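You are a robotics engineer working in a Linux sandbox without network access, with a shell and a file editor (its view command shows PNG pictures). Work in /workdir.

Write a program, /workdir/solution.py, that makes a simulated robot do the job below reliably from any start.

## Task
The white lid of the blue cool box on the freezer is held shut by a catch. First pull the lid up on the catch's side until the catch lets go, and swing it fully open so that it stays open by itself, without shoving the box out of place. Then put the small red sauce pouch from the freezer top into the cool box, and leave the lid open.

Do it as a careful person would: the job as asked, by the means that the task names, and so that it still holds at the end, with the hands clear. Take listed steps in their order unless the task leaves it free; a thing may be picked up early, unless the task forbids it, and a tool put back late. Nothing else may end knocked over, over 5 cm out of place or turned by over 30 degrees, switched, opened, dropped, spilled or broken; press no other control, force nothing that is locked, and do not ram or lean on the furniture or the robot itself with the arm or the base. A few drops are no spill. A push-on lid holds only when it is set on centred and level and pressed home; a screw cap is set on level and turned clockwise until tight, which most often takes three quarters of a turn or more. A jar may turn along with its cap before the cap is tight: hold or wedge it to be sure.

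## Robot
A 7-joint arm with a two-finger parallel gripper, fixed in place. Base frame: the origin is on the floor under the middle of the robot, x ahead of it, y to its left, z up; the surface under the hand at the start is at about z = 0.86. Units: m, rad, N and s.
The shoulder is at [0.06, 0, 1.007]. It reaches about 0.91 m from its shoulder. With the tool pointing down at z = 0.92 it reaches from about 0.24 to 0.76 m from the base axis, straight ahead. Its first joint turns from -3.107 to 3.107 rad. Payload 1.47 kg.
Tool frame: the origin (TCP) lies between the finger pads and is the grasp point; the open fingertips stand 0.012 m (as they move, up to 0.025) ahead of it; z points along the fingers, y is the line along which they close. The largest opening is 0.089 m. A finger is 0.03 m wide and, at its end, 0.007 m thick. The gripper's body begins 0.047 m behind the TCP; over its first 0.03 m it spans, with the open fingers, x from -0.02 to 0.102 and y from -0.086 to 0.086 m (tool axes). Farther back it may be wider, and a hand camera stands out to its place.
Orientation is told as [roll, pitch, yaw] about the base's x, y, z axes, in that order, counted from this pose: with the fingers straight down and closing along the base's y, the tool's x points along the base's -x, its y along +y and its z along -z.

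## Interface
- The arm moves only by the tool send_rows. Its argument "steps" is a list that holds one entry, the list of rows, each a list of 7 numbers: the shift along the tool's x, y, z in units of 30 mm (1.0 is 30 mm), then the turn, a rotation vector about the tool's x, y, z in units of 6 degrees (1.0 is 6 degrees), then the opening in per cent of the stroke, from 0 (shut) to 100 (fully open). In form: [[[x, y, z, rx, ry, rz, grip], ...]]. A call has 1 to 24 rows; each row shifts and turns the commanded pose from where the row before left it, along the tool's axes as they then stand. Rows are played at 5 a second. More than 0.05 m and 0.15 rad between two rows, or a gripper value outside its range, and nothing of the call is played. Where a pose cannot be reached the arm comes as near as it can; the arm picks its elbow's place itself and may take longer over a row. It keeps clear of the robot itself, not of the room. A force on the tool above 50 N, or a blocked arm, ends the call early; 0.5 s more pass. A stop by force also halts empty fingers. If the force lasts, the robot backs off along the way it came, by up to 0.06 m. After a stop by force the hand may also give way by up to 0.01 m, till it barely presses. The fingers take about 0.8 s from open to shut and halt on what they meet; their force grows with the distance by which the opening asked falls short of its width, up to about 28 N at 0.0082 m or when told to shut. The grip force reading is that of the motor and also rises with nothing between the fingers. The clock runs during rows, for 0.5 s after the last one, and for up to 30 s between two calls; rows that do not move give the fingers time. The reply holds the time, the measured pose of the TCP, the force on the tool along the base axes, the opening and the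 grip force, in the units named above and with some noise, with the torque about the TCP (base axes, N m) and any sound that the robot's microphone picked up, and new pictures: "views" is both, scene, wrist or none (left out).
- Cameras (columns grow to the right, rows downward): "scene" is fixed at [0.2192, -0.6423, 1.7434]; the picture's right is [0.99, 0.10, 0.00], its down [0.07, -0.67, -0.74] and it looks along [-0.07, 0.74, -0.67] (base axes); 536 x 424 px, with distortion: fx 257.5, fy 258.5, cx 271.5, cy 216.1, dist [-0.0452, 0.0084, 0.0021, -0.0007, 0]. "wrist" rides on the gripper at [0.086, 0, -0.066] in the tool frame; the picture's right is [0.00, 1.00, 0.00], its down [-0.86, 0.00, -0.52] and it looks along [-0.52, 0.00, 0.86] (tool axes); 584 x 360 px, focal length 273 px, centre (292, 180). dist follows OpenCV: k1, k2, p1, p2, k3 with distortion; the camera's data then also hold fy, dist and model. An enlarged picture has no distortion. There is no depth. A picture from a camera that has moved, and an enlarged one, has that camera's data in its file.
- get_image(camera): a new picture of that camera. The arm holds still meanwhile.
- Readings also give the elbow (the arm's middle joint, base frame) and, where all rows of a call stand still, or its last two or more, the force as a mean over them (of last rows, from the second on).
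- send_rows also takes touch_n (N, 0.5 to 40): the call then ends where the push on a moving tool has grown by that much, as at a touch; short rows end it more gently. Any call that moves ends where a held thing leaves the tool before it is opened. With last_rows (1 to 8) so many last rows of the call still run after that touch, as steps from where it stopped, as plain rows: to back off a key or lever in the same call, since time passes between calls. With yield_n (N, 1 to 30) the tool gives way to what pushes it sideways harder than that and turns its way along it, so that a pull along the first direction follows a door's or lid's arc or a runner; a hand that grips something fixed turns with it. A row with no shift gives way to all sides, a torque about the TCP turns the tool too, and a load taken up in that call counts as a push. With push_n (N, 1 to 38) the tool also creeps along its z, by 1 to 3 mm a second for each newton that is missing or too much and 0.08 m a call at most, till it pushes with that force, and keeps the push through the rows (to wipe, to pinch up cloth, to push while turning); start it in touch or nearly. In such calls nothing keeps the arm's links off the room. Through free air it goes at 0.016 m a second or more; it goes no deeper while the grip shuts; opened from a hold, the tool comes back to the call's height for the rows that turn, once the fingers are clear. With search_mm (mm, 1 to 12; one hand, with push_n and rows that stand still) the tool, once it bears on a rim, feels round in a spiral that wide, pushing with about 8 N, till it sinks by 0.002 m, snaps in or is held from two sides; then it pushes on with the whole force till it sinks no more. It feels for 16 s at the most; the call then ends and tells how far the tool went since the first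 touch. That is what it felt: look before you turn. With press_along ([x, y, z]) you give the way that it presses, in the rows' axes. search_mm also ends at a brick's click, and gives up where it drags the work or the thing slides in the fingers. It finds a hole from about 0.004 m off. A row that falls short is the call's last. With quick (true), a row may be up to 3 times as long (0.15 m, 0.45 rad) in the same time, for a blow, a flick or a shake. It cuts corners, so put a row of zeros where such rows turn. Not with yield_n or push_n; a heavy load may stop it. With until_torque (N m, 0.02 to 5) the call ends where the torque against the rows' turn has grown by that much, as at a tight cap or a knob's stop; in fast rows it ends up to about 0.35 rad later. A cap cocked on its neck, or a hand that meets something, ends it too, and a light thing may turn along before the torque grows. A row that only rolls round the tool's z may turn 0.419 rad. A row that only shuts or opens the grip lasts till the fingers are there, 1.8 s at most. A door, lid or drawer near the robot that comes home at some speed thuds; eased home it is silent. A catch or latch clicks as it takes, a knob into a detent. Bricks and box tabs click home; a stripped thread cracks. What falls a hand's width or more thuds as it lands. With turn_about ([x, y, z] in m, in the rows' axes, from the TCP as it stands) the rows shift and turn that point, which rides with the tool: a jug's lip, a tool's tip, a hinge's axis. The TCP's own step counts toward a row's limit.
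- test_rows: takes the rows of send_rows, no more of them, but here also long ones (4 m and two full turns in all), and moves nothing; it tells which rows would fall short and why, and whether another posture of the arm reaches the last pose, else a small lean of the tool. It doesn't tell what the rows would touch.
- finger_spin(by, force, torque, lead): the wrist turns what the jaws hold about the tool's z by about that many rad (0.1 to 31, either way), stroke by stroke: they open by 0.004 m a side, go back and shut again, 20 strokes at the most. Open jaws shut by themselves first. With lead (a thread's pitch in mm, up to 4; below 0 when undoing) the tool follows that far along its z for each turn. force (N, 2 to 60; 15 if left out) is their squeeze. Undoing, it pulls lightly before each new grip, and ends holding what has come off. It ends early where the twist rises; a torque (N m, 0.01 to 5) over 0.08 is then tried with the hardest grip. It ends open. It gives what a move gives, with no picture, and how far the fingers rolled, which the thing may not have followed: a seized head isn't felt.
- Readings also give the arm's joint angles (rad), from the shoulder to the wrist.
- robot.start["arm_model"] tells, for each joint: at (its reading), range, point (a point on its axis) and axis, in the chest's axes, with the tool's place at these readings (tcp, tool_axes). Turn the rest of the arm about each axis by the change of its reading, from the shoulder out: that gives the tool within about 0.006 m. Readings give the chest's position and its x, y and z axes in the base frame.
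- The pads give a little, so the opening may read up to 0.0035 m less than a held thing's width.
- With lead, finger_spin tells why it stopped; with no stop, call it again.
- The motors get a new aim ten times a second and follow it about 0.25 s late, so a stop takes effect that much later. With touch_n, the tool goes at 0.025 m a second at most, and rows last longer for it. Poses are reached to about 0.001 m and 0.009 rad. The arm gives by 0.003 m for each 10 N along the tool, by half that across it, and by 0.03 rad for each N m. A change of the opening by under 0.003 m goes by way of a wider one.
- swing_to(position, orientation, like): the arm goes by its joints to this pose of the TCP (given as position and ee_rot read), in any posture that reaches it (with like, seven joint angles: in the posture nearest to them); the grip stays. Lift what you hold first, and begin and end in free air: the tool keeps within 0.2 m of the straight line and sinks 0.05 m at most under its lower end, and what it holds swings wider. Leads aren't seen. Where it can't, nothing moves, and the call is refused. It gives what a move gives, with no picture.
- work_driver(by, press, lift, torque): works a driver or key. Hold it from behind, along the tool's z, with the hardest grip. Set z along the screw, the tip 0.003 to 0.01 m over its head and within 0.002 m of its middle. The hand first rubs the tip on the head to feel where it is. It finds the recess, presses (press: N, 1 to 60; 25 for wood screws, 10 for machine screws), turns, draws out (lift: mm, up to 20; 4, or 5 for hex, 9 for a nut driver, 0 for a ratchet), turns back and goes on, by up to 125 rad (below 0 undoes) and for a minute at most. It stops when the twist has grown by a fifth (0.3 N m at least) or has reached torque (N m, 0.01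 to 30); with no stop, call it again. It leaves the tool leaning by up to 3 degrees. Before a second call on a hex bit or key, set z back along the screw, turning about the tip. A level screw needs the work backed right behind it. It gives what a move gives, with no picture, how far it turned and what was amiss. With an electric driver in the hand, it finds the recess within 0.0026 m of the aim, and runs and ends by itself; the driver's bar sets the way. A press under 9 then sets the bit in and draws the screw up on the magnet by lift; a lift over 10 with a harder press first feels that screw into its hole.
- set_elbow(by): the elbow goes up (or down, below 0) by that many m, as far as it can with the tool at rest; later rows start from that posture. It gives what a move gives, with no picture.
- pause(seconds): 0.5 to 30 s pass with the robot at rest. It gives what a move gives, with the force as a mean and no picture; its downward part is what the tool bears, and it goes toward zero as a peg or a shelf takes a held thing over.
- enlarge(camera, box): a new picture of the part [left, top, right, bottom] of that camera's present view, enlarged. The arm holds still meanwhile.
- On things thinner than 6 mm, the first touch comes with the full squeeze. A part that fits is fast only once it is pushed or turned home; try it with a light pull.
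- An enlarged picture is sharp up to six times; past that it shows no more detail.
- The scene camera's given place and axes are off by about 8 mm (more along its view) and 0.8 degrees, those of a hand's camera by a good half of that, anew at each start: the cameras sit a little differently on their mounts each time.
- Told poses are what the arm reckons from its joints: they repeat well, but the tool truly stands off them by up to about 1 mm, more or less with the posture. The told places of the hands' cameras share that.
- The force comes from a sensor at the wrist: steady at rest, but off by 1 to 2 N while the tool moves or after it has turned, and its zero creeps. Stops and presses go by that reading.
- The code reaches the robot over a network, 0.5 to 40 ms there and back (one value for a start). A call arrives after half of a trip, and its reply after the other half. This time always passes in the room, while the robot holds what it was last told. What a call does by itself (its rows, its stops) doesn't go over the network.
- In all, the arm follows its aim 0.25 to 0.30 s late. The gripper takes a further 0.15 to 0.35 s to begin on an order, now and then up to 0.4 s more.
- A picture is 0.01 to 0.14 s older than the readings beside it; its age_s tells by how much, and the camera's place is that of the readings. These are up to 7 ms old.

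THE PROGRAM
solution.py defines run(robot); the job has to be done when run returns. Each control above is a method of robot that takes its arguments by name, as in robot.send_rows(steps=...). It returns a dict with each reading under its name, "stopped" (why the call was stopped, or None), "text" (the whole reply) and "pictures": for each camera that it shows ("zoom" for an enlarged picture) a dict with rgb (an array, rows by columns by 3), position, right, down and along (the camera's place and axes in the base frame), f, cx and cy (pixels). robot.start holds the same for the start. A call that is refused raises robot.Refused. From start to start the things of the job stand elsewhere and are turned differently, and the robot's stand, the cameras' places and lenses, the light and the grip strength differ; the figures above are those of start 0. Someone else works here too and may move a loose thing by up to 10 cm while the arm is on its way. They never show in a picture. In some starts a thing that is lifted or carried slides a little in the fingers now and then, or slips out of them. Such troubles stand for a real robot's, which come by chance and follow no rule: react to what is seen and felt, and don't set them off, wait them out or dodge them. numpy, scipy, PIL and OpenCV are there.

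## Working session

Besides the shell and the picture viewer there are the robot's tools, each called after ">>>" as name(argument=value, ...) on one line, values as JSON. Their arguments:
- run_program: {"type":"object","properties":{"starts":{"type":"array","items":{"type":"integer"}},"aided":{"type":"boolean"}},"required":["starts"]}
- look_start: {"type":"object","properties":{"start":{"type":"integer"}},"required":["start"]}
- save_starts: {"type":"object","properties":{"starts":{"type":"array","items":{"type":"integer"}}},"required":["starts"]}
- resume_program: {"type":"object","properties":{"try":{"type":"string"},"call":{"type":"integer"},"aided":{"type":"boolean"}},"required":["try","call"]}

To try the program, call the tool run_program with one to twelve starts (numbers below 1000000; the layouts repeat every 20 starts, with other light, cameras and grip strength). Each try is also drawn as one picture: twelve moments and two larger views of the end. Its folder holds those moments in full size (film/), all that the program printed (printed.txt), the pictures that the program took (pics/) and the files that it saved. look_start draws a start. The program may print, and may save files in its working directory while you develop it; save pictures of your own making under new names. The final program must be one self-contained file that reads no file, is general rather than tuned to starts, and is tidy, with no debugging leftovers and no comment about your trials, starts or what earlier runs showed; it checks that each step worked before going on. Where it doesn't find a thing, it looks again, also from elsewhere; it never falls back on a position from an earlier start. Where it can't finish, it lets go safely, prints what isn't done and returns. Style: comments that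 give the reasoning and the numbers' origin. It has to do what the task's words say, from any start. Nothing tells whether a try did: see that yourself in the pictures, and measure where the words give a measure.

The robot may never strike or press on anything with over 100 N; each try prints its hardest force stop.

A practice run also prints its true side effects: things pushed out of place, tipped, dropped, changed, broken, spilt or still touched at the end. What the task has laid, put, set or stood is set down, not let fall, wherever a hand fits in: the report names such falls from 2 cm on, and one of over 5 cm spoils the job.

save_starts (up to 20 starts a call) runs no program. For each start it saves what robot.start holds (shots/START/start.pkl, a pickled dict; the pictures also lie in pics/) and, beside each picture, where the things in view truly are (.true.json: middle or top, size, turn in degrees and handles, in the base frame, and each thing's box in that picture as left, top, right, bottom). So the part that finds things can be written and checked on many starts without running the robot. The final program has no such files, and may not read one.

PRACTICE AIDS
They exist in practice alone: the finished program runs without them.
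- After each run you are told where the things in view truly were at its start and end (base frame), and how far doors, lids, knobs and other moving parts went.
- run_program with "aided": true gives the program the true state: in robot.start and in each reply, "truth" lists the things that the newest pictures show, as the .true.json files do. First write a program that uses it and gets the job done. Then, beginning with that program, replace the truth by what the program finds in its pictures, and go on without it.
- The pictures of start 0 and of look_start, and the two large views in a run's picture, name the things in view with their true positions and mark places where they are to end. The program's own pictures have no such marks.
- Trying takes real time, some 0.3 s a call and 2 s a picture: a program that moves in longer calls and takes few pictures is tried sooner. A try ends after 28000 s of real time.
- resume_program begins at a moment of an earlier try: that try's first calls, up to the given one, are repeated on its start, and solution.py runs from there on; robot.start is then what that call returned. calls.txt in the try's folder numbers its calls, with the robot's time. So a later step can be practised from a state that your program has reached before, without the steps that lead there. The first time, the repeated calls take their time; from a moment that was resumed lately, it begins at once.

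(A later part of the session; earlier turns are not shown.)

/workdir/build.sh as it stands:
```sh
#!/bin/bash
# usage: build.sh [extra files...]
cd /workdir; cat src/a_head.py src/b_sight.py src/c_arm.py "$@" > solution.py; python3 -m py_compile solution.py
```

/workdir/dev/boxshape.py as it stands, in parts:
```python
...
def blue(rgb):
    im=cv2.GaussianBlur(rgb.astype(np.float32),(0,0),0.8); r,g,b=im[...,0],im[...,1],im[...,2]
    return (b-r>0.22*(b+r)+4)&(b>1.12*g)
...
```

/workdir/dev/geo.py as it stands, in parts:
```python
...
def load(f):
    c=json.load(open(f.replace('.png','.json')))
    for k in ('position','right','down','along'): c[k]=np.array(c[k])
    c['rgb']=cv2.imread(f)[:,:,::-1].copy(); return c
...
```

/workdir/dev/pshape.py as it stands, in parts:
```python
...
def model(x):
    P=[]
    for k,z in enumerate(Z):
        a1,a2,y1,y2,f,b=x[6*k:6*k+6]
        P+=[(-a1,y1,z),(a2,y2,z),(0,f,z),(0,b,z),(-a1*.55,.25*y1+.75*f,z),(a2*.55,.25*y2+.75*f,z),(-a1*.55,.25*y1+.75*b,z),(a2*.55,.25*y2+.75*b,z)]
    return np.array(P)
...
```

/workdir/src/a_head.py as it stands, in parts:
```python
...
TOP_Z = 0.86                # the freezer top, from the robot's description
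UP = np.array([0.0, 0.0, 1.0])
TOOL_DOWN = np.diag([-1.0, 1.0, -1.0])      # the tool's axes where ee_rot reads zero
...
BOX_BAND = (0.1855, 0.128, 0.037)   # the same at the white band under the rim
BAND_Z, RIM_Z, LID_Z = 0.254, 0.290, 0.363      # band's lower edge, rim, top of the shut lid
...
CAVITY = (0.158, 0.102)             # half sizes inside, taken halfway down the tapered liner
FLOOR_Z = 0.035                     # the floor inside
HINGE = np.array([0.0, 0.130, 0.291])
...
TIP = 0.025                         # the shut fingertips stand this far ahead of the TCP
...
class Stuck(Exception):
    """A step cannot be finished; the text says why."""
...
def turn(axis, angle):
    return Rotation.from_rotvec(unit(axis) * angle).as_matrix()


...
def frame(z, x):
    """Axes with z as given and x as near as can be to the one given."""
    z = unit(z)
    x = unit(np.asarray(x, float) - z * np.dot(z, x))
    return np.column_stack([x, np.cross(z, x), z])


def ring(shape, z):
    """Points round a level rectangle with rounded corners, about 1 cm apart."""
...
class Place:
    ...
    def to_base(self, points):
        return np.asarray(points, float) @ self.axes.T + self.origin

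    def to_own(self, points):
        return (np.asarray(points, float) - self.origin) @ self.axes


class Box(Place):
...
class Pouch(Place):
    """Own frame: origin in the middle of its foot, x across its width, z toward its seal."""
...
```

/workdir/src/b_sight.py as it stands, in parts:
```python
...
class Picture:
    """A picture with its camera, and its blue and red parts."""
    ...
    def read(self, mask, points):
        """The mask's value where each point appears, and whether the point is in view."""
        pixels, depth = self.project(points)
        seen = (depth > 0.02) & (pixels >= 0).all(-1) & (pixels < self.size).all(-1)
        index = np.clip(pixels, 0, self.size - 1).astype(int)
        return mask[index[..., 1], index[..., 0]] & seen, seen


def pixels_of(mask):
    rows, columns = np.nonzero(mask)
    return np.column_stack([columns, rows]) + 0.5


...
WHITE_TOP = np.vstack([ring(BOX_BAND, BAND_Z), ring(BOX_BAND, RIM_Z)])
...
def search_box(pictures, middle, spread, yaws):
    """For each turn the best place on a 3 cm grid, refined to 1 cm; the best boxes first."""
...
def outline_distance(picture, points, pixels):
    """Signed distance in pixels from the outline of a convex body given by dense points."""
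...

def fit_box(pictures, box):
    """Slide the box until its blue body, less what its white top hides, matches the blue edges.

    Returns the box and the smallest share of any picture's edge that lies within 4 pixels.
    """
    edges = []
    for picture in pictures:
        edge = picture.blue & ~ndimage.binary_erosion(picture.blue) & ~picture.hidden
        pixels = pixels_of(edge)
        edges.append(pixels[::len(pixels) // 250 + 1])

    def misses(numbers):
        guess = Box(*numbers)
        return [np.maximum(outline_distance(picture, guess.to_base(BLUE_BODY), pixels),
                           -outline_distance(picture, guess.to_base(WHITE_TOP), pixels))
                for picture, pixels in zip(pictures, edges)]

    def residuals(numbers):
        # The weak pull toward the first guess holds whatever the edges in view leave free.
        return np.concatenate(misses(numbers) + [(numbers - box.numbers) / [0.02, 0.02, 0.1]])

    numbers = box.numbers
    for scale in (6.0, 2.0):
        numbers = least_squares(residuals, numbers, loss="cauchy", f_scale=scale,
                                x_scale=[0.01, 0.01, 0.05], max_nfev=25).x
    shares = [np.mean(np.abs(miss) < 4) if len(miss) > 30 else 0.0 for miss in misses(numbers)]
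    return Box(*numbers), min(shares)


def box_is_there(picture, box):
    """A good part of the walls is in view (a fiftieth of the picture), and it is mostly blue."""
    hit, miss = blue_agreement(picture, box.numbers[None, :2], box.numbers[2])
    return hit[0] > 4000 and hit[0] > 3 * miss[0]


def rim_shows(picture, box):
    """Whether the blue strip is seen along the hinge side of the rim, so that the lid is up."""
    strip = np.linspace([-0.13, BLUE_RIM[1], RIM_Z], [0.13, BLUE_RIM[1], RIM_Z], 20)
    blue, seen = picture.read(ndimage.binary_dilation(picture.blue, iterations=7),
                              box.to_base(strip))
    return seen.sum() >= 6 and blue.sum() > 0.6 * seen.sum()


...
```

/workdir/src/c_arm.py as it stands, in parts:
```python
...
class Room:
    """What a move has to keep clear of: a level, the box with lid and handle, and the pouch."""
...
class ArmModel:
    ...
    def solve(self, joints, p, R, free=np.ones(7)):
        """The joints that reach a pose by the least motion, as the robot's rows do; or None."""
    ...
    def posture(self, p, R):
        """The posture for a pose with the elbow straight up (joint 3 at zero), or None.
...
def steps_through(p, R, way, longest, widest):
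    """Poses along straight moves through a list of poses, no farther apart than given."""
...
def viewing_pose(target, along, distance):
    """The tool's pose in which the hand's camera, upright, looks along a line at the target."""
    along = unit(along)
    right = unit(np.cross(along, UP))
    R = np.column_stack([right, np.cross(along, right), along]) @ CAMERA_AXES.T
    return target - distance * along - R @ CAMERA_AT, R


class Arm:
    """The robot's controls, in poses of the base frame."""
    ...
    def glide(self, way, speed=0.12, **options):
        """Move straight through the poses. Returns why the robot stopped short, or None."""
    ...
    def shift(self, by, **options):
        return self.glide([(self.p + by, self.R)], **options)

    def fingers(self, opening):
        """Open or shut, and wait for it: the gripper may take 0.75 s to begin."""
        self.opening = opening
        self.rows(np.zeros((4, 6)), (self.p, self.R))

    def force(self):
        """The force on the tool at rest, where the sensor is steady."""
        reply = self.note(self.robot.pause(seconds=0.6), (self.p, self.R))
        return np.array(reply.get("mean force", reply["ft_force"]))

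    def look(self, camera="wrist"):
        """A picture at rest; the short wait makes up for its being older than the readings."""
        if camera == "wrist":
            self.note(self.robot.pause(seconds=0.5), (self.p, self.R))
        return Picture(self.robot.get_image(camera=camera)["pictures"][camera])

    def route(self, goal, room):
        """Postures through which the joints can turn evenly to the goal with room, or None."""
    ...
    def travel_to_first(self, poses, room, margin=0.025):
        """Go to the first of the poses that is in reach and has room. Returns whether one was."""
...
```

View /workdir/start0/pics/000_scene.png

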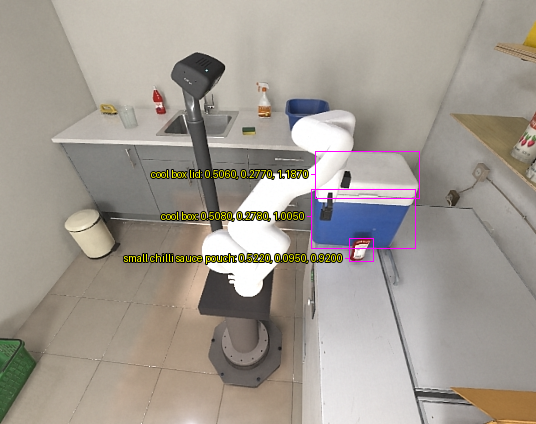

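```bash
cd /workdir; cat runs/005_start0/solution.py; cat runs/005_start0/printed.txt | cut -c1-220 | tail -45
```

```text
import numpy as np, cv2, pickle
from scipy.spatial.transform import Rotation as Rot
R_DOWN=np.diag([-1.,1.,-1.])
np.set_printoptions(precision=4,suppress=True,linewidth=160)
def unit(v):
    v=np.asarray(v,float); return v/np.linalg.norm(v)
def frame(z,x):
    z=unit(z); x=unit(np.asarray(x,float)-z*np.dot(z,x)); return np.column_stack([x,np.cross(z,x),z])
def rot(axis,a): return Rot.from_rotvec(unit(axis)*a).as_matrix()
class Arm:
    def __init__(s,robot):
        s.robot=robot; s.grip=100.; s.take(robot.start); s.grip=min(100,s.r['finger_gap']/0.00089)
    def take(s,r):
        s.r=r; s.p=np.array(r['position']); s.R=Rot.from_euler('xyz',r['ee_rot']).as_matrix()@R_DOWN
        return r
    def rows(s,way,step=0.04,turn=0.13):
        p,R=s.p,s.R; out=[]
        for q,Q in way:
            q=np.asarray(q,float)
            w=Rot.from_matrix(R.T@Q).as_rotvec()
            n=max(1,int(np.ceil(max(np.linalg.norm(q-p)/step,np.linalg.norm(w)/turn))))
            d=(q-p)/n; dR=Rot.from_rotvec(w/n).as_matrix()
            for i in range(n):
                out.append([*map(float,R.T@d/0.03),*map(float,w/n/np.radians(6)),float(s.grip)]); R=R@dR
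            p=q
        return out
    def go(s,way,step=0.04,turn=0.13,views='none',**kw):
        rows=s.rows(way,step,turn)
        for i in range(0,len(rows),24):
            k=dict(kw)
            if views!='none' and i+24>=len(rows): k['views']=views
            r=s.take(s.robot.send_rows(steps=[rows[i:i+24]],**k))
            if r['stopped']: break
        s.show(way[-1]); return r
    def fingers(s,g,n=1,**kw):
        s.grip=g
        r=s.take(s.robot.send_rows(steps=[[[0,0,0,0,0,0,g]]*n],**kw)); s.show(); return r
    def show(s,t=None):
        r=s.r
        e='' if t is None else ' err %s %.3f'%(s.p-t[0],np.linalg.norm(Rot.from_matrix(s.R.T@t[1]).as_rotvec()))
        print('t',r['time'],'p',s.p,'F',r['ft_force'],'M',r['moment'],'gap',r['finger_gap'],r['grasp_force'],'q',r['joint angles'],e,'STOP '+str(r['stopped']) if r['stopped'] else '', [ (k,v) for k,v in r.items() if 'heard' in k])
def box_truth(r):
    for t in r['truth']['things'] if isinstance(r['truth'],dict) else r['truth']:
        if t['name']=='cool box': return np.array(t['centre']),np.radians(t['yaw'])
def lid_now(r):
    for t in r.get('truth',[]):
        if t['name']=='cool box lid': return t['now']
def thing(r,name):
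    for t in r.get('truth',[]):
        if name in t['name'] and (name!='cool box' or t['name']==name): return t
def run(robot):
    a=Arm(robot)
    c,yaw=box_truth(robot.start)
    B=rot([0,0,1],yaw); o=np.array([c[0],c[1],0])
    W=lambda *v:o+B@np.array(v,float)
    R2=B@frame([0,1,0],[-1,0,0])
    a.go([(W(-0.05,-0.33,1.28),B@frame([0.3,1,-0.6],[-1,0,0])),(W(0,-0.25,1.157),R2)])
    a.grip=0
    r=a.go([(W(-0.002,-0.165,1.135),R2)],views='wrist')
    r=a.go([(W(-0.002,-0.14,1.135),R2)],touch_n=1.5,step=0.0015); print(r['text'].split('\n')[7], thing(r,'cool box'))
    tipoff=np.array([0,0.007,0.025])
    face=(B.T@(a.p-o))[1]+0.025
    print('face',face)
    a.go([(a.p-R2[:,2]*0.002,R2)])
    piv=W(-0.002,face+0.259,1.151); ax=B@[-1,0,0]
    t0=W(-0.002,face-0.002,1.151)
    a.go([(t0-R2@tipoff-[0,0,0.003],R2)],step=0.01)
    for th in [1,2,3,5,10,20,30,40,50,60,65,70,75,80,85,90,95]:
        Q=rot(ax,np.radians(th))
        k=np.clip((th-20)/60,0,1)
        R=B@frame([0.3*k,1,0.15*k],[-1,0,0])
        rr=1-0.008/0.26*np.clip((th-5)/15,0,1)
        r=a.go([(piv+rr*Q@(t0-piv)-R@tipoff,R)],step=0.01,views='both' if th in(20,50,70,95) else 'none')
        print(th,lid_now(r),thing(r,'cool box'))
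        if r['stopped']: break
    for i in range(3):
        r=robot.pause(seconds=0.5);print(lid_now(r),r.get('heard'))
    r=a.go([(W(-0.05,-0.10,1.36),B@frame([0.3,1,-0.3],[-1,0,0]))],views='both')
    r=a.go([(W(-0.05,-0.05,1.28),B@frame([0.3,0.3,-1],[-1,0,0]))],views='both')
    a.grip=100
    r=a.go([(W(-0.05,0.0,1.24),B@frame([0.1,0.05,-1],[-1,0,0]))],views='both')
    r=a.go([(W(-0.0,-0.03,1.2),B@frame([0.0,0.05,-1],[-1,0,0]))],views='both')
joint angles: [1.747, -1.812, -1.218, 2.182, -0.37, 0.906, -2.59] {'name': 'cool box', 'centre': [0.508, 0.278, 1.005], 'size': [0.37, 0.256, 0.288], 'yaw': 0.0, 'tilt': 1, 'foot_top_z': [0.86, 1.151]}
face -0.12740000000000004
t 8.2 p [0.5066 0.1233 1.1339] F [-0.1, 0.1, -0.3] M [0.04, 0.01, -0.01] gap 0.0 22.8 q [1.744, -1.819, -1.22, 2.182, -0.367, 0.909, -2.594]  err [ 0.0001 -0.0003 -0.0002] 0.006  []
t 8.9 p [0.5055 0.124  1.1411] F [0.2, -1.0, -3.5] M [0.05, -0.01, -0.06] gap 0.0 22.9 q [1.756, -1.801, -1.203, 2.166, -0.356, 0.923, -2.578]  err [-0.0005  0.0004  0.0001] 0.012  []
t 9.6 p [0.5063 0.1246 1.1484] F [-0.8, 1.0, -2.9] M [-0.04, 0.0, -0.06] gap 0.0 22.8 q [1.761, -1.798, -1.19, 2.166, -0.354, 0.909, -2.574]  err [ 0.0003  0.001  -0.0002] 0.003  []
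1 1.8 {'name': 'cool box', 'centre': [0.508, 0.278, 1.005], 'size': [0.37, 0.256, 0.288], 'yaw': 0.0, 'tilt': 1, 'foot_top_z': [0.86, 1.151]}
t 10.3 p [0.5063 0.1237 1.1531] F [-0.4, 1.2, -2.2] M [-0.08, 0.02, -0.01] gap 0.0 23.1 q [1.759, -1.789, -1.182, 2.168, -0.353, 0.901, -2.566]  err [ 0.0003 -0.0001 -0.    ] 0.009  []
2 2.8 {'name': 'cool box', 'centre': [0.508, 0.278, 1.005], 'size': [0.37, 0.256, 0.288], 'yaw': 0.0, 'tilt': 1, 'foot_top_z': [0.86, 1.151]}
t 11.0 p [0.5059 0.1228 1.1578] F [0.2, 0.1, -2.2] M [-0.04, 0.02, -0.08] gap 0.0 22.5 q [1.766, -1.784, -1.171, 2.155, -0.344, 0.913, -2.56]  err [-0.0001 -0.0012  0.0001] 0.002  []
3 3.8 {'name': 'cool box', 'centre': [0.508, 0.278, 1.005], 'size': [0.37, 0.256, 0.288], 'yaw': 0.0, 'tilt': 1, 'foot_top_z': [0.86, 1.151]}
t 11.7 p [0.5059 0.1242 1.1669] F [-0.4, -1.3, -2.3] M [0.02, 0.01, -0.03] gap 0.0 22.3 q [1.778, -1.77, -1.154, 2.147, -0.337, 0.909, -2.55]  err [-0.0001 -0.0004  0.0002] 0.002  []
5 5.7 {'name': 'cool box', 'centre': [0.508, 0.278, 1.005], 'size': [0.37, 0.256, 0.288], 'yaw': 0.0, 'tilt': 1, 'foot_top_z': [0.86, 1.151]}
t 12.8 p [0.5056 0.1308 1.1885] F [0.3, 0.4, -2.5] M [-0.05, 0.01, -0.07] gap 0.0 22.3 q [1.812, -1.738, -1.117, 2.126, -0.318, 0.894, -2.522]  err [-0.0004  0.0006 -0.0004] 0.007  []
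10 10.6 {'name': 'cool box', 'centre': [0.508, 0.278, 1.005], 'size': [0.37, 0.256, 0.288], 'yaw': 0.0, 'tilt': 1, 'foot_top_z': [0.86, 1.151]}
t 14.3 p [0.5062 0.1466 1.2315] F [0.5, -0.6, -2.2] M [0.01, 0.02, -0.04] gap 0.0 22.3 q [1.878, -1.653, -1.051, 2.068, -0.291, 0.866, -2.466]  err [ 0.0002 -0.0003  0.001 ] 0.003  []
20 20.5 {'name': 'cool box', 'centre': [0.508, 0.278, 1.005], 'size': [0.37, 0.256, 0.288], 'yaw': 0.0, 'tilt': 1, 'foot_top_z': [0.86, 1.151]}
t 15.9 p [0.505  0.1662 1.2696] F [-1.2, -0.1, -2.1] M [-0.01, 0.0, -0.05] gap 0.0 22.7 q [1.913, -1.585, -1.007, 2.075, -0.29, 0.747, -2.409]  err [ 0.0002  0.0005 -0.0003] 0.005  []
30 29.9 {'name': 'cool box', 'centre': [0.508, 0.278, 1.005], 'size': [0.37, 0.256, 0.288], 'yaw': 0.0, 'tilt': 1, 'foot_top_z': [0.86, 1.151]}
t 17.4 p [0.5034 0.1912 1.3054] F [-1.4, -1.2, -1.2] M [-0.01, -0.01, -0.08] gap 0.0 23.1 q [1.95, -1.499, -0.977, 2.079, -0.288, 0.611, -2.337]  err [-0.0001 -0.0001  0.    ] 0.004  []
40 40.0 {'name': 'cool box', 'centre': [0.508, 0.278, 1.005], 'size': [0.37, 0.256, 0.288], 'yaw': 0.0, 'tilt': 1, 'foot_top_z': [0.86, 1.151]}
t 18.9 p [0.5027 0.2223 1.3359] F [-0.2, -0.6, -1.2] M [-0.03, 0.0, -0.08] gap 0.0 22.6 q [2.002, -1.398, -0.963, 2.063, -0.291, 0.485, -2.272]  err [ 0.0004 -0.0006 -0.0001] 0.005  []
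50 50.2 {'name': 'cool box', 'centre': [0.508, 0.278, 1.005], 'size': [0.37, 0.256, 0.288], 'yaw': 0.0, 'tilt': 1, 'foot_top_z': [0.86, 1.151]}
t 20.4 p [0.5014 0.2598 1.3611] F [-0.6, -0.5, 0.0] M [-0.02, 0.02, -0.12] gap 0.0 22.8 q [2.054, -1.279, -0.972, 2.053, -0.298, 0.323, -2.208]  err [0.0003 0.0004 0.0004] 0.005  []
60 60.7 {'name': 'cool box', 'centre': [0.508, 0.278, 1.005], 'size': [0.37, 0.256, 0.288], 'yaw': 0.0, 'tilt': 1, 'foot_top_z': [0.86, 1.151]}
t 21.5 p [0.5001 0.2795 1.3704] F [-0.8, -0.2, 0.0] M [-0.07, 0.04, -0.09] gap 0.0 22.9 q [2.087, -1.223, -0.983, 2.037, -0.297, 0.265, -2.183]  err [-0.0004  0.0003 -0.0002] 0.004  []
65 65.8 {'name': 'cool box', 'centre': [0.508, 0.278, 1.005], 'size': [0.37, 0.256, 0.288], 'yaw': 0.0, 'tilt': 1, 'foot_top_z': [0.86, 1.151]}
t 22.6 p [0.5003 0.2999 1.379 ] F [-0.4, -0.2, 0.1] M [-0.04, 0.03, -0.08] gap 0.0 22.3 q [2.117, -1.154, -1.002, 2.028, -0.297, 0.175, -2.15]  err [0.0003 0.     0.0002] 0.008  []
70 70.9 {'name': 'cool box', 'centre': [0.508, 0.278, 1.005], 'size': [0.37, 0.256, 0.288], 'yaw': 0.0, 'tilt': 1, 'foot_top_z': [0.86, 1.151]}
t 23.8 p [0.4999 0.3205 1.3847] F [-0.2, 0.0, 0.4] M [-0.05, 0.03, -0.07] gap 0.0 22.4 q [2.155, -1.093, -1.025, 2.005, -0.29, 0.119, -2.124]  err [ 0.0005 -0.0007 -0.0004] 0.003  []
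75 77.1 {'name': 'cool box', 'centre': [0.508, 0.278, 1.005], 'size': [0.37, 0.256, 0.288], 'yaw': 0.0, 'tilt': 1, 'foot_top_z': [0.86, 1.151]}
t 25.0 p [0.4986 0.3429 1.3904] F [-0.2, 0.0, 0.0] M [0.01, 0.02, -0.04] gap 0.0 22.7 q [2.199, -1.026, -1.054, 1.99, -0.284, 0.038, -2.098]  err [-0.0003 -0.0001  0.0008] 0.003  []
80 105.0 {'name': 'cool box', 'centre': [0.508, 0.277, 1.005], 'size': [0.37, 0.256, 0.288], 'yaw': 0.0, 'tilt': 1, 'foot_top_z': [0.86, 1.151]}
t 26.1 p [0.499  0.3657 1.3916] F [-0.4, 0.1, 0.2] M [-0.02, 0.03, -0.07] gap 0.0 22.5 q [2.258, -0.981, -1.089, 1.953, -0.279, 0.007, -2.091]  err [ 0.0001  0.0008 -0.0009] 0.003  []
85 105.0 {'name': 'cool box', 'centre': [0.508, 0.277, 1.005], 'size': [0.37, 0.256, 0.288], 'yaw': 0.0, 'tilt': 1, 'foot_top_z': [0.86, 1.151]}
t 27.2 p [0.498  0.387  1.3941] F [-0.6, 0.2, 0.5] M [-0.07, 0.05, -0.1] gap 0.0 22.0 q [2.318, -0.935, -1.124, 1.913, -0.269, -0.014, -2.075]  err [-0.0009  0.0001  0.0006] 0.007  []
90 105.0 {'name': 'cool box', 'centre': [0.508, 0.277, 1.005], 'size': [0.37, 0.256, 0.288], 'yaw': 0.0, 'tilt': 1, 'foot_top_z': [0.86, 1.151]}
t 28.4 p [0.4989 0.4095 1.3928] F [-0.9, -0.1, 0.2] M [-0.02, 0.04, -0.13] gap 0.0 23.1 q [2.388, -0.895, -1.173, 1.876, -0.267, -0.051, -2.075]  err [0.     0.0005 0.0003] 0.003  []
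95 105.0 {'name': 'cool box', 'centre': [0.508, 0.277, 1.005], 'size': [0.37, 0.256, 0.288], 'yaw': 0.0, 'tilt': 1, 'foot_top_z': [0.86, 1.151]}
105.0 None
105.0 None
105.0 None
t 33.2 p [0.4589 0.1762 1.3611] F [0.1, 0.8, 0.5] M [-0.1, 0.04, -0.03] gap 0.0 22.6 q [1.728, -1.157, -0.78, 1.948, -0.309, 0.84, -2.114]  err [ 0.0009 -0.0018  0.0011] 0.004  []
t 35.5 p [0.4584 0.2289 1.2786] F [1.2, 4.2, 0.8] M [-0.58, 0.25, -0.14] gap 0.0 22.3 q [1.834, -0.468, -0.899, 1.47, -0.414, 1.55, -2.262]  err [ 0.0004  0.0009 -0.0014] 0.004  []
t 37.0 p [0.4576 0.2776 1.2404] F [1.4, 4.6, 0.9] M [-0.67, 0.26, -0.05] gap 0.0888 0.1 q [2.754, -0.29, -1.803, 1.114, -0.346, 1.843, -2.325]  err [-0.0004 -0.0004  0.0004] 0.004  []
t 37.9 p [0.5077 0.2493 1.2005] F [0.6, 5.2, 0.8] M [-0.71, 0.14, 0.01] gap 0.0888 0.1 q [2.831, -0.461, -1.868, 1.04, -0.431, 1.883, -2.374]  err [-0.0003  0.0013  0.0005] 0.005  []
```

```bash
cd /workdir; python3 - <<'E'
import json,numpy as np
for i in range(20):
    T={}
    for c in ('scene','wrist'):
        for x in json.load(open(f'shots/{i}/pics/000_{c}.true.json'))['things']: T[x['name']]=x
    b=T['cool box']; p=T.get('small chilli sauce pouch'); a=np.radians(b['yaw']); R=np.array([[np.cos(a),-np.sin(a)],[np.sin(a),np.cos(a)]])
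    s=''
    if p: s='pouch %s own %s relyaw %d'%(p['centre'][:2],((np.array(p['centre'][:2])-b['centre'][:2])@R).round(3),(p['yaw']-b['yaw']+90)%180-90)
    print(i,b['centre'][:2],b['yaw'],s,[k for k in T if k not in('cool box','cool box lid','small chilli sauce pouch')])
E
```

```text
0 [0.508, 0.278] 0.0 pouch [0.522, 0.095] own [ 0.014 -0.183] relyaw 17 []
1 [0.52, -0.127] -45.0 pouch [0.239, -0.514] own [ 0.075 -0.472] relyaw 0 ['cool box handle']
2 [0.52, -0.127] -45.0 pouch [0.3, -0.424] own [ 0.054 -0.366] relyaw 36 ['cool box handle']
3 [0.458, 0.278] 0.0 pouch [0.477, -0.276] own [ 0.019 -0.554] relyaw -83 ['cool box handle']
4 [0.59, -0.127] -45.0 pouch [0.338, -0.432] own [ 0.037 -0.394] relyaw -86 ['cool box handle']
5 [0.458, 0.428] 0.0 pouch [0.511, 0.252] own [ 0.053 -0.176] relyaw 4 []
6 [0.555, -0.163] -45.0 pouch [0.128, -0.397] own [-0.136 -0.467] relyaw 69 ['cool box handle']
7 [0.555, -0.163] -45.0 pouch [0.402, -0.353] own [ 0.026 -0.243] relyaw -34 ['cool box handle']
8 [0.458, 0.228] 0.0 pouch [0.485, -0.157] own [ 0.027 -0.385] relyaw 33 ['cool box handle']
9 [0.508, 0.278] 0.0 pouch [0.575, -0.002] own [ 0.067 -0.28 ] relyaw 67 []
10 [0.458, 0.278] 0.0 pouch [0.474, -0.259] own [ 0.016 -0.537] relyaw -60 []
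11 [0.508, 0.278] 0.0 pouch [0.378, -0.218] own [-0.13  -0.496] relyaw -6 []
12 [0.508, 0.328] 0.0 pouch [0.501, -0.262] own [-0.007 -0.59 ] relyaw -23 []
13 [0.458, 0.278] 0.0 pouch [0.397, 0.069] own [-0.061 -0.209] relyaw 5 ['cool box handle']
14 [0.508, 0.278] 0.0 pouch [0.582, -0.164] own [ 0.074 -0.442] relyaw 53 []
15 [0.233, 0.555] 45.0 pouch [0.572, 0.145] own [-0.05 -0.53] relyaw -73 []
16 [0.508, 0.328] 0.0 pouch [0.499, 0.127] own [-0.009 -0.201] relyaw 47 []
17 [0.59, -0.127] -45.0 pouch [0.416, -0.348] own [ 0.033 -0.279] relyaw -68 ['cool box handle']
18 [0.508, 0.278] 0.0 pouch [0.603, -0.234] own [ 0.095 -0.512] relyaw -82 ['cool box handle']
19 [0.304, 0.484] 45.0 pouch [0.361, 0.258] own [-0.12 -0.2 ] relyaw -85 []
```

```bash
cd /workdir; ls runs/006_start12/pics | head -40; cat dev/geo.py; cat dev/mont.py; head -12 runs/005_start0/printed.txt | cut -c1-260
```

```text
000_scene.json
000_scene.png
000_wrist.json
000_wrist.png
003_zoom.json
003_zoom.png
007_zoom.json
007_zoom.png
010_zoom.json
010_zoom.png
014_zoom.json
014_zoom.png
018_wrist.json
018_wrist.png
021_wrist.json
021_wrist.png
023_wrist.json
023_wrist.png
026_wrist.json
026_wrist.png
028_wrist.json
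028_wrist.png
030_wrist.json
030_wrist.png
032_wrist.json
032_wrist.png
035_wrist.json
035_wrist.png
037_wrist.json
037_wrist.png
import numpy as np, cv2, json
np.set_printoptions(precision=4,suppress=True,linewidth=160)
def load(f):
    c=json.load(open(f.replace('.png','.json')))
    for k in ('position','right','down','along'): c[k]=np.array(c[k])
    c['rgb']=cv2.imread(f)[:,:,::-1].copy(); return c
def ray(c,u,v):
    d=c['along']+c['right']*(u-c['cx'])/c['f']+c['down']*(v-c['cy'])/c.get('fy',c['f']); return d/np.linalg.norm(d)
def tri(obs):
    A=np.zeros((3,3));b=np.zeros(3)
    for c,u,v in obs:
        d=ray(c,u,v);M=np.eye(3)-np.outer(d,d);A+=M;b+=M@c['position']
    p=np.linalg.solve(A,b)
    return p,[round(float(np.linalg.norm(np.cross(ray(c,u,v),p-c['position']))),4) for c,u,v in obs]
def crop(f,box,s):
    im=cv2.imread(f)[box[1]:box[3],box[0]:box[2]]
    im=cv2.resize(im,None,fx=s,fy=s,interpolation=cv2.INTER_CUBIC)
    for x in range((box[0]+9)//10*10,box[2],10):
        X=int((x-box[0]+.5)*s); cv2.line(im,(X,0),(X,6),(0,0,255))
        if x%20==0: cv2.putText(im,str(x),(X-12,18),0,.4,(0,0,255))
    for y in range((box[1]+9)//10*10,box[3],10):
        Y=int((y-box[1]+.5)*s); cv2.line(im,(0,Y),(6,Y),(0,0,255))
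        if y%20==0: cv2.putText(im,str(y),(8,Y+4),0,.4,(0,0,255))
    return im
import cv2, numpy as np, sys
def mont(files, cols, out, scale=1.0, labels=None):
    ims=[cv2.imread(f) if isinstance(f,str) else f for f in files]
    h=max(i.shape[0] for i in ims); w=max(i.shape[1] for i in ims)
    rows=(len(ims)+cols-1)//cols
    M=np.zeros((rows*h,cols*w,3),np.uint8)
    for k,i in enumerate(ims):
        i=i.copy()
        cv2.putText(i,str(labels[k] if labels else k),(5,20),0,0.7,(0,255,255),2)
        M[k//cols*h:k//cols*h+i.shape[0],k%cols*w:k%cols*w+i.shape[1]]=i
    if scale!=1: M=cv2.resize(M,None,fx=scale,fy=scale,interpolation=cv2.INTER_AREA if scale<1 else cv2.INTER_CUBIC)
    cv2.imwrite(out,M)
if __name__=='__main__':
    mont(sys.argv[3:],int(sys.argv[2]),sys.argv[1],labels=[f.split('/')[-1][:-4] for f in sys.argv[3:]])
t 3.3 p [0.5074 0.0284 1.157 ] F [-1.4, -5.4, -0.4] M [0.04, -0.03, -0.22] gap 0.0888 0.0 q [1.672, -1.817, -1.129, 2.0, -0.286, 1.169, -2.595]  err [-0.0006  0.0004  0.    ] 0.004  []
t 4.7 p [0.5066 0.1126 1.1344] F [-1.2, -5.0, -0.5] M [0.05, -0.03, -0.18] gap 0.0 22.4 q [1.73, -1.819, -1.211, 2.166, -0.361, 0.942, -2.595]  err [ 0.0006 -0.0004 -0.0006] 0.005  []
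t 7.4 p [0.5065 0.1256 1.1341] F [-0.5, -0.4, -0.2] M [0.0, 0.01, -0.04] gap 0.0 23.1 q [1.747, -1.812, -1.218, 2.182, -0.37, 0.906, -2.59]  err [ 0.0005 -0.0124 -0.0009] 0.005 STOP stopped in row 11: the force on the tool changed by as much as was asked; the 
joint angles: [1.747, -1.812, -1.218, 2.182, -0.37, 0.906, -2.59] {'name': 'cool box', 'centre': [0.508, 0.278, 1.005], 'size': [0.37, 0.256, 0.288], 'yaw': 0.0, 'tilt': 1, 'foot_top_z': [0.86, 1.151]}
face -0.12740000000000004
t 8.2 p [0.5066 0.1233 1.1339] F [-0.1, 0.1, -0.3] M [0.04, 0.01, -0.01] gap 0.0 22.8 q [1.744, -1.819, -1.22, 2.182, -0.367, 0.909, -2.594]  err [ 0.0001 -0.0003 -0.0002] 0.006  []
t 8.9 p [0.5055 0.124  1.1411] F [0.2, -1.0, -3.5] M [0.05, -0.01, -0.06] gap 0.0 22.9 q [1.756, -1.801, -1.203, 2.166, -0.356, 0.923, -2.578]  err [-0.0005  0.0004  0.0001] 0.012  []
t 9.6 p [0.5063 0.1246 1.1484] F [-0.8, 1.0, -2.9] M [-0.04, 0.0, -0.06] gap 0.0 22.8 q [1.761, -1.798, -1.19, 2.166, -0.354, 0.909, -2.574]  err [ 0.0003  0.001  -0.0002] 0.003  []
1 1.8 {'name': 'cool box', 'centre': [0.508, 0.278, 1.005], 'size': [0.37, 0.256, 0.288], 'yaw': 0.0, 'tilt': 1, 'foot_top_z': [0.86, 1.151]}
t 10.3 p [0.5063 0.1237 1.1531] F [-0.4, 1.2, -2.2] M [-0.08, 0.02, -0.01] gap 0.0 23.1 q [1.759, -1.789, -1.182, 2.168, -0.353, 0.901, -2.566]  err [ 0.0003 -0.0001 -0.    ] 0.009  []
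2 2.8 {'name': 'cool box', 'centre': [0.508, 0.278, 1.005], 'size': [0.37, 0.256, 0.288], 'yaw': 0.0, 'tilt': 1, 'foot_top_z': [0.86, 1.151]}
t 11.0 p [0.5059 0.1228 1.1578] F [0.2, 0.1, -2.2] M [-0.04, 0.02, -0.08] gap 0.0 22.5 q [1.766, -1.784, -1.171, 2.155, -0.344, 0.913, -2.56]  err [-0.0001 -0.0012  0.0001] 0.002  []
```

View /workdir/runs/005_start0/film.png

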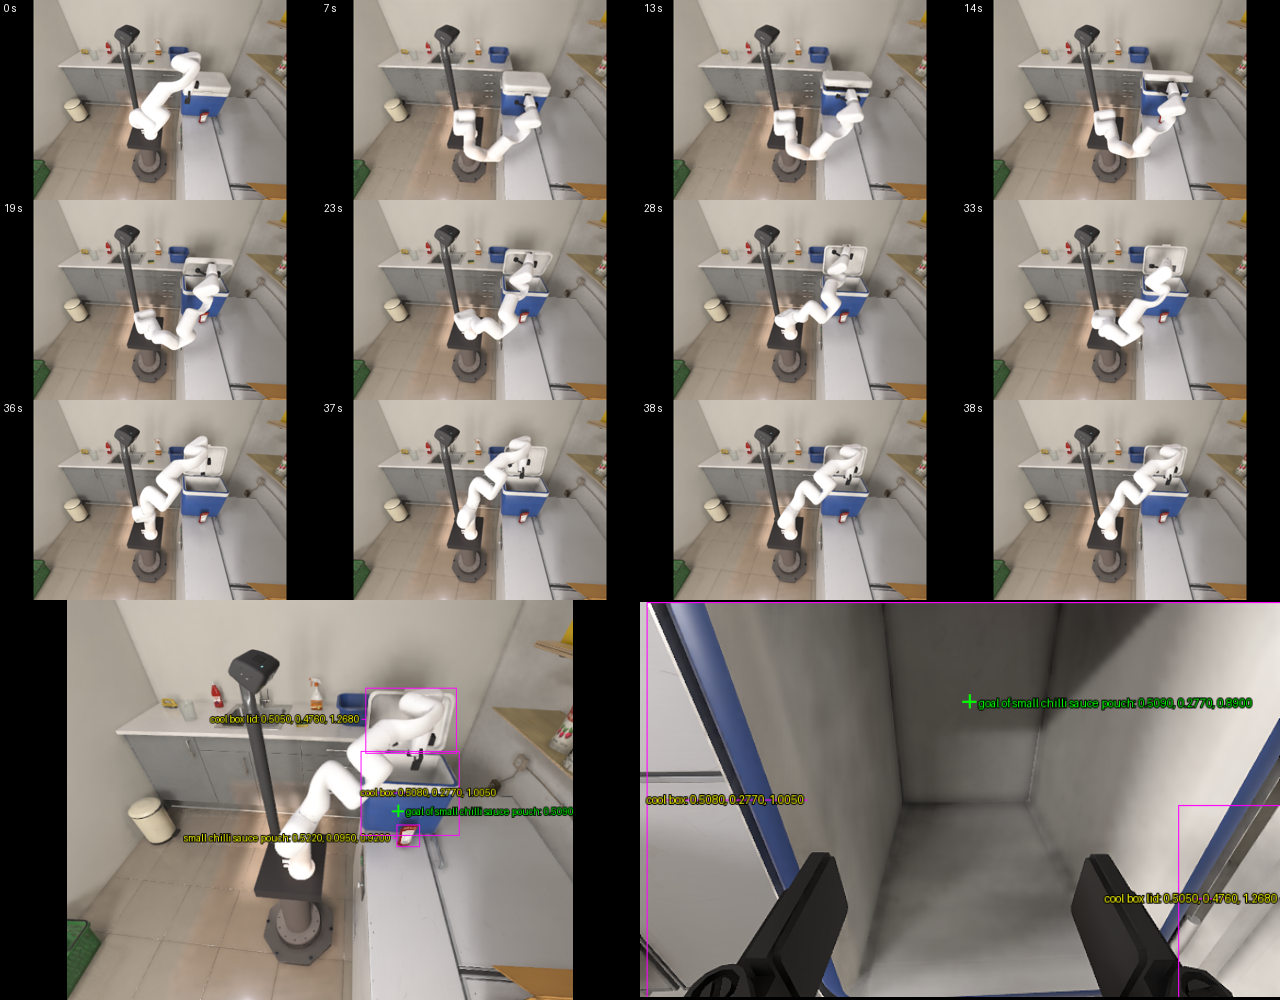

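```bash
cd /workdir; python3 - <<'E'
import re
s=open('src/a_head.py').read()
s=s.replace("FLOOR_Z = 0.035 ","FLOOR_Z = 0.030 ")
open('src/a_head.py','w').write(s)

s=open('src/b_sight.py').read()
s=s.replace('''def fit_box(pictures, box):
    """Slide the box until its blue body, less what its white top hides, matches the blue edges.

    Returns the box and the smallest share of any picture's edge that lies within 4 pixels.
    """
    edges = []
    for picture in pictures:
        edge = picture.blue & ~ndimage.binary_erosion(picture.blue) & ~picture.hidden
        pixels = pixels_of(edge)
        edges.append(pixels[::len(pixels) // 250 + 1])
''','''def fit_box(pictures, box, lid_open=False):
    """Slide the box until its blue body, less what its white top hides, matches the blue edges.

    Returns the box and the smallest share of any picture's edge that lies within 4 pixels.
    """
    edges = []
    for picture in pictures:
        edge = picture.blue & ~ndimage.binary_erosion(picture.blue) & ~picture.hidden
        pixels = pixels_of(edge)
        if lid_open:        # the blue strip on the rim is no edge of the body
            mouth = box.to_base(ring(BOX_BAND, RIM_Z))
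            pixels = pixels[outline_distance(picture, mouth, pixels) > 4]
        edges.append(pixels[::len(pixels) // 250 + 1])
''')
s=s.replace('''def box_is_there(picture, box):''','''def locate_box(scene, near, lid_open=False):
    """The box that best explains the hand's pictures, and its share of their edges; or None.

    The search alone can mistake a long side for a short one, so three distinct turns are fitted.
    """
    near = [picture for picture in near if picture.blue.sum() > 4000]
    if not near:
        return None, 0.0
    guesses = []
    for box in search_box([scene, *near], (0.35, 0.0), 0.75, np.radians(np.arange(0, 180, 10))):
        if all(abs(np.sin(box.numbers[2] - other.numbers[2])) > 0.6 for other in guesses):
            guesses.append(box)
    return max((fit_box(near, box, lid_open) for box in guesses[:3]), key=lambda fit: fit[1])


def box_is_there(picture, box):''')
open('src/b_sight.py','w').write(s)
E
cat > src/d_job.py <<'E'


# ---------------------------------------------------------------- opening the box

def face_robot(box, shoulder):
    """The blue body looks the same from both long sides; the catch is on the robot's side."""
    x, y, yaw = box.numbers
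    return Box(x, y, yaw + np.pi) if box.to_own(shoulder)[1] > 0 else box


def front_views(box):
    """Poses, all above the shut lid, that show the whole catch side and the rim."""
    target = box.to_base([0.0, -0.10, 0.17])
    for along in ((0.15, 1, -1.0), (0.0, 1, -1.3), (0.45, 1, -1.0), (-0.3, 1, -1.3)):
        yield viewing_pose(target, box.axes @ along, 0.47)


def poking_axes(box, share=0.0):
    """The hand level and pointing at the catch side, with one shut finger on top of the other.

    As the lid rises (share 0 to 1) the hand turns a little, which keeps the wrist in reach.
    """
    return box.axes @ frame([0.35 * share, 1, 0.15 * share], [1, 0, 0])


def lifting_way(box, angles):
    """Poses in which the upper edge of the fingertips follows the tab round the hinge."""
    for angle in angles:
        # The tab begins 0.258 m from the hinge. The tips start 1 mm off the band, and once
        # they are over the rim they move in under the lid's own edge for a surer seat.
        radius = np.interp(angle, [5, 20], [0.260, 0.252])
        edge = box.to_base(HINGE + turn([-1, 0, 0], np.radians(angle)) @ [0, -radius, 0])
        R = poking_axes(box, np.interp(angle, [20, 80], [0, 1]))
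        yield edge - TIP * R[:, 2] - 0.007 * UP, R


# ---------------------------------------------------------------- the job

class Job:
    def __init__(self, robot):
        self.arm = Arm(robot)
        self.box, self.lid_open = None, False

    def room(self, pouch=None):
        """Without a known pouch, the level is raised over a standing one."""
        return Room(TOP_Z + 0.13 * (pouch is None), self.box, self.lid_open, pouch)

    # ------------------------------------------------------------ the box

    def survey(self):
        """Find the box from a lookout 0.12 m higher than its lid, turning until it fits well."""
        arm, lookout = self.arm, np.array([0.27, 0.0, TOP_Z + LID_Z + 0.12])
        near = [Picture(arm.robot.start["pictures"]["wrist"])]
        arm.shift(max(lookout[2] - 0.01 - arm.p[2], 0) * UP)
        best, best_share = None, 0.0
        for azimuth in np.radians([0, 40, -40, 80, -80]):
            arm.glide([(turn(UP, azimuth) @ lookout, turn(UP, azimuth) @ TOOL_DOWN)], speed=0.2)
            near.append(arm.look())
            box, share = locate_box(arm.look("scene"), near[-2:])
            if share > best_share:
                best, best_share = box, share
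            if best_share > 0.75:
                break
        if best is None:
            raise Stuck("no blue box is in sight")
        self.box = face_robot(best, arm.model.shoulder)

    def study_box(self):
        """From in front of the catch, measure the box's place and see whether the lid is up."""
        arm = self.arm
        for _ in range(3):
            if not arm.travel_to_first(front_views(self.box), self.room()):
                raise Stuck("the arm cannot get in front of the box")
            picture = arm.look()
            self.lid_open = rim_shows(picture, self.box)
            box, share = fit_box([picture], self.box, self.lid_open)
            if share < 0.6 or not box_is_there(picture, box):
                box, share = locate_box(arm.look("scene"), [picture], self.lid_open)
                if box is None:
                    break
            box = face_robot(box, arm.model.shoulder)
            moved = np.abs(box.to_base(WHITE_TOP) - self.box.to_base(WHITE_TOP)).max()
            self.box = box
            if share > 0.6 and moved < 0.03:
                return picture
        raise Stuck("the box's place could not be measured")

    def touch_box(self):
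        """Bring the shut fingertips against the band under the tab. Returns whether they are."""
        arm, box = self.arm, self.box
        R = poking_axes(box)

        def short_of_band(distance):
            # Halfway up the band, the upper finger is 10 mm under the tab.
            return box.to_base([0.0, -BOX_BAND[1] - distance - TIP, 0.275]), R

        arm.fingers(0.0)
        if not arm.travel_to_first(map(short_of_band, (0.12, 0.08)), self.room()):
            raise Stuck("the arm cannot reach the lid's catch")
        if not box_is_there(arm.look(), box):
            return False
        # The empty box slides at 4 N, so the last 15 mm are crept.
        early = arm.glide([short_of_band(0.015)], touch_n=3.0)
        touched = early or arm.glide([short_of_band(-0.015)], speed=0.0075, touch_n=1.5)
        error = box.to_own(arm.p + TIP * R[:, 2])[1] + BOX_BAND[1]
        if not touched or abs(error) > 0.012:
            arm.glide([short_of_band(0.12)])
            return False
        self.box = Box(*box.to_base([0, error, 0])[:2], box.numbers[2])
        return True

    def lift_lid(self):
        """Push the tab up until the catch lets go, then on past the lid's balance point."""
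        arm, box = self.arm, self.box
        arm.shift(-0.002 * arm.R[:, 2])
        free = arm.force()
        # The catch lets go below 4 N. Far more than that is no catch, and is not forced.
        stopped = arm.glide(list(lifting_way(box, (0, 2, 4))), touch_n=20.0)
        # Off its seat, the lid bears on the fingers with 2.3 N.
        if not stopped and (free - arm.force())[2] > 1.0:
            # The lid balances at 75 degrees; at 90 the tips are still well short of its stop.
            arm.glide(list(lifting_way(box, range(5, 95, 5))), speed=0.05)
            self.lid_open = True
        arm.shift(-0.10 * box.axes[:, 1])

    def open_lid(self):
        self.study_box()
        for _ in range(4):
            if self.lid_open:
                return
            if self.touch_box():
                self.lift_lid()
            self.study_box()
        if not self.lid_open:
            raise Stuck("the lid did not stay open")


def run(robot):
    job = Job(robot)
    try:
        job.survey()
        job.open_lid()
    except Stuck as why:
        print("not done:", why)
E
cat > dev/wrap.py <<'E'


# ======== development wrapper (not part of the program)
import pickle as _pk, time as _time, traceback as _tb
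np.set_printoptions(precision=3,suppress=True,linewidth=200)
_f=open('log.txt','w')
def _say(*a): print(*a,file=_f); _f.flush()
_PO='small chilli sauce pouch'
class _Spy:
    def __init__(s,robot): s._r=robot; s.start=robot.start; s.Refused=robot.Refused; s.n=0; s.truth={}; s._see(robot.start)
    def _see(s,r):
        for t in r.get('truth') or []: s.truth[t['name']]=t
    def __getattr__(s,name):
        f=getattr(s._r,name)
        def g(**kw):
            s.n+=1
            try: r=f(**kw)
            except s.Refused as e:
                _say(' #%d %s REFUSED %s'%(s.n,name,e)); raise
            s._see(r)
            T={t['name']:t for t in r.get('truth') or []}; x=''
            if _PO in T: t=T[_PO]; x+=' pouch %s y%s t%s'%(t['centre'],t['yaw'],t['tilt'])
            if 'cool box lid' in T: x+=' lid %s'%T['cool box lid']['now']
            if name=='get_image': _say(' #%d pic %s%s'%(s.n,kw.get('camera'),x))
            elif name=='pause': _say(' #%d pause F%s%s%s'%(s.n,r.get('mean force'),x,' HEARD '+str(r['heard']) if r.get('heard') else ''))
            elif 'position' in r:
                _say(' #%d %s t%.1f p%s F%s gap %.4f q%s%s%s%s'%(s.n,name[:5],r['time'],np.array(r['position']),r['ft_force'],r['finger_gap'],np.round(r['joint angles'],1).tolist(),x,' HEARD '+str(r['heard']) if r.get('heard') else '',' STOP '+r['stopped'][:110] if r['stopped'] else ''))
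            return r
        return g
_spy=None
def _log(obj,name,fmt=lambda o,*a:''):
    if (name not in obj) if isinstance(obj,dict) else not hasattr(obj,name): return
    f=obj[name] if isinstance(obj,dict) else getattr(obj,name)
    def g(*a,**k):
        t0=_time.process_time(); out=f(*a,**k); _say('>> %s (%.1fs)'%(name,_time.process_time()-t0),fmt(out,*a)); return out
    if isinstance(obj,dict): obj[name]=g
    else: setattr(obj,name,g)
def _err(n,name):
    s='%s %.1f'%(n[:2],np.degrees(n[2])); t=_spy.truth.get(name)
    if t: s+=' ERR %s'%np.array([*(n[:2]-t['centre'][:2])*1000,(np.degrees(n[2])-t['yaw']+90)%180-90]).round(1)
    return s
_log(globals(),'fit_box',lambda o,*a:_err(o[0].numbers,'cool box')+' share %.2f n=%d'%(o[1],len(a[0])))
_log(globals(),'fit_pouch',lambda o,*a:_err(o[0].numbers,_PO)+' lying %s miss %.1f n=%d'%(o[0].lying,o[1],len(a[0])))
for _n in ('box_is_there','rim_shows'): _log(globals(),_n,lambda o,*a:o)
for _n in [k for k,v in vars(Job).items() if callable(v) and k not in('__init__','room')]:
    _log(Job,_n,lambda o,*a:(o if isinstance(o,(bool,np.bool_,str,float)) else '' if o is not None else None))
_log(Job,'touch_box',lambda o,*a:_err(a[0].box.numbers,'cool box'))
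_run=run
def run(robot):
    global _spy
    _spy=_Spy(robot); _run(_spy)
E
./build.sh src/d_job.py dev/wrap.py
cat > dev/t5.py <<'E'
import sys,pickle,json,time; sys.path.insert(0,'dev')
exec(''.join(open('src/'+f).read() for f in ('a_head.py','b_sight.py','c_arm.py','d_job.py')))
np.set_printoptions(precision=2,suppress=True,linewidth=160)
class FR:
    class Refused(Exception): pass
def world(i):
    s=pickle.load(open(f'shots/{i}/start.pkl','rb')); T={}
    for c in ('scene','wrist'):
        for x in json.load(open(f'shots/{i}/pics/000_{c}.true.json'))['things']: T[x['name']]=x
    r=FR(); r.start=s; job=Job(r); job.box=Box(*T['cool box']['centre'][:2],np.radians(T['cool box']['yaw']))
    p=T['small chilli sauce pouch']
    return job,Pouch(*p['centre'][:2],np.radians(p['yaw']),False)
if __name__=='__main__':
  for i in (0,1,3,4,5,6,8,12,15,19):
    job,_=world(i); a=job.arm; M=a.model; b=job.box
    q=a.joints
    for p,R in steps_through(a.p,a.R,[(np.array([*a.p[:2],1.333]),a.R),(np.array([.27,0,1.343]),TOOL_DOWN)],.02,.1): q=M.solve(q,p,R)
    a.joints=q; out=[i,q]
    for k,(p,R) in enumerate(front_views(b)):
        g=M.posture(p,R)
        if g is not None:
            r=a.route(g,job.room()); out+=[k,g,r and len(r)]
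            if r: a.joints=g; break
    g=M.posture(b.to_base([0,-.128-.145,.275]),poking_axes(b)); r=a.route(g,job.room()); out+=[g,r and len(r)]
    print(*out)
E
python3 dev/t5.py
```

```text
0 [ 1.56 -0.61 -0.49  1.14 -0.47  2.5  -2.38] 0 [-0.84  0.16  0.    1.49  1.21  2.21 -1.85] 2 [-0.56  0.23  0.    1.86  1.27  2.05 -0.59] 2
1 [ 1.51 -0.6  -0.49  1.14 -0.45  2.49 -2.41] 0 [-1.74  0.21  0.    1.42  1.19  2.33 -1.88] 3 [-1.46  0.23  0.    1.86  1.19  2.15 -0.63] 2
3 [ 1.29 -0.54 -0.47  1.17 -0.37  2.43 -2.55] 0 [-0.92  0.04  0.    1.62  1.17  2.29 -1.91] 2 [-0.62  0.1   0.    2.02  1.21  2.09 -0.64] 2
4 [ 1.52 -0.6  -0.49  1.14 -0.45  2.49 -2.4 ] 0 [-1.59  0.18  0.    1.46  1.23  2.18 -1.83] 3 [-1.32  0.27  0.    1.81  1.29  2.03 -0.57] 2
5 [ 0.92 -0.46 -0.39  1.19 -0.25  2.37 -2.75] 0 [-0.63 -0.32  0.    2.01  1.25  2.   -1.82] 2 [-0.27 -0.11  0.    2.27  1.42  1.79 -0.61] 2
6 [ 1.38 -0.56 -0.48  1.15 -0.4   2.46 -2.49] 0 [-1.66  0.33  0.    1.26  1.24  2.26 -1.8 ] 3 [-1.4   0.36  0.    1.69  1.26  2.11 -0.56] 2
8 [ 1.27 -0.54 -0.47  1.17 -0.36  2.43 -2.56] 0 [-0.99  0.19  0.    1.43  1.17  2.36 -1.9 ] 3 [-0.71  0.2   0.    1.89  1.16  2.17 -0.65] 2
12 [ 1.5  -0.59 -0.49  1.15 -0.44  2.48 -2.42] 0 [-0.76  0.03  0.    1.65  1.22  2.13 -1.85] 2 [-0.46  0.15  0.    1.96  1.32  1.96 -0.59] 2
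15 [ 0.97 -0.47 -0.4   1.18 -0.26  2.38 -2.73] 0 [ 0.03  0.36  0.    1.23  1.27  2.15 -1.75] 2 [ 0.28  0.44  0.    1.58  1.33  2.02 -0.5 ] 2
19 [ 0.91 -0.46 -0.39  1.18 -0.24  2.37 -2.75] 0 [-0.1   0.87  0.    0.46  1.47  2.34 -1.47] 2 [ 0.12  0.64  0.    1.27  1.31  2.19 -0.43] 2
```

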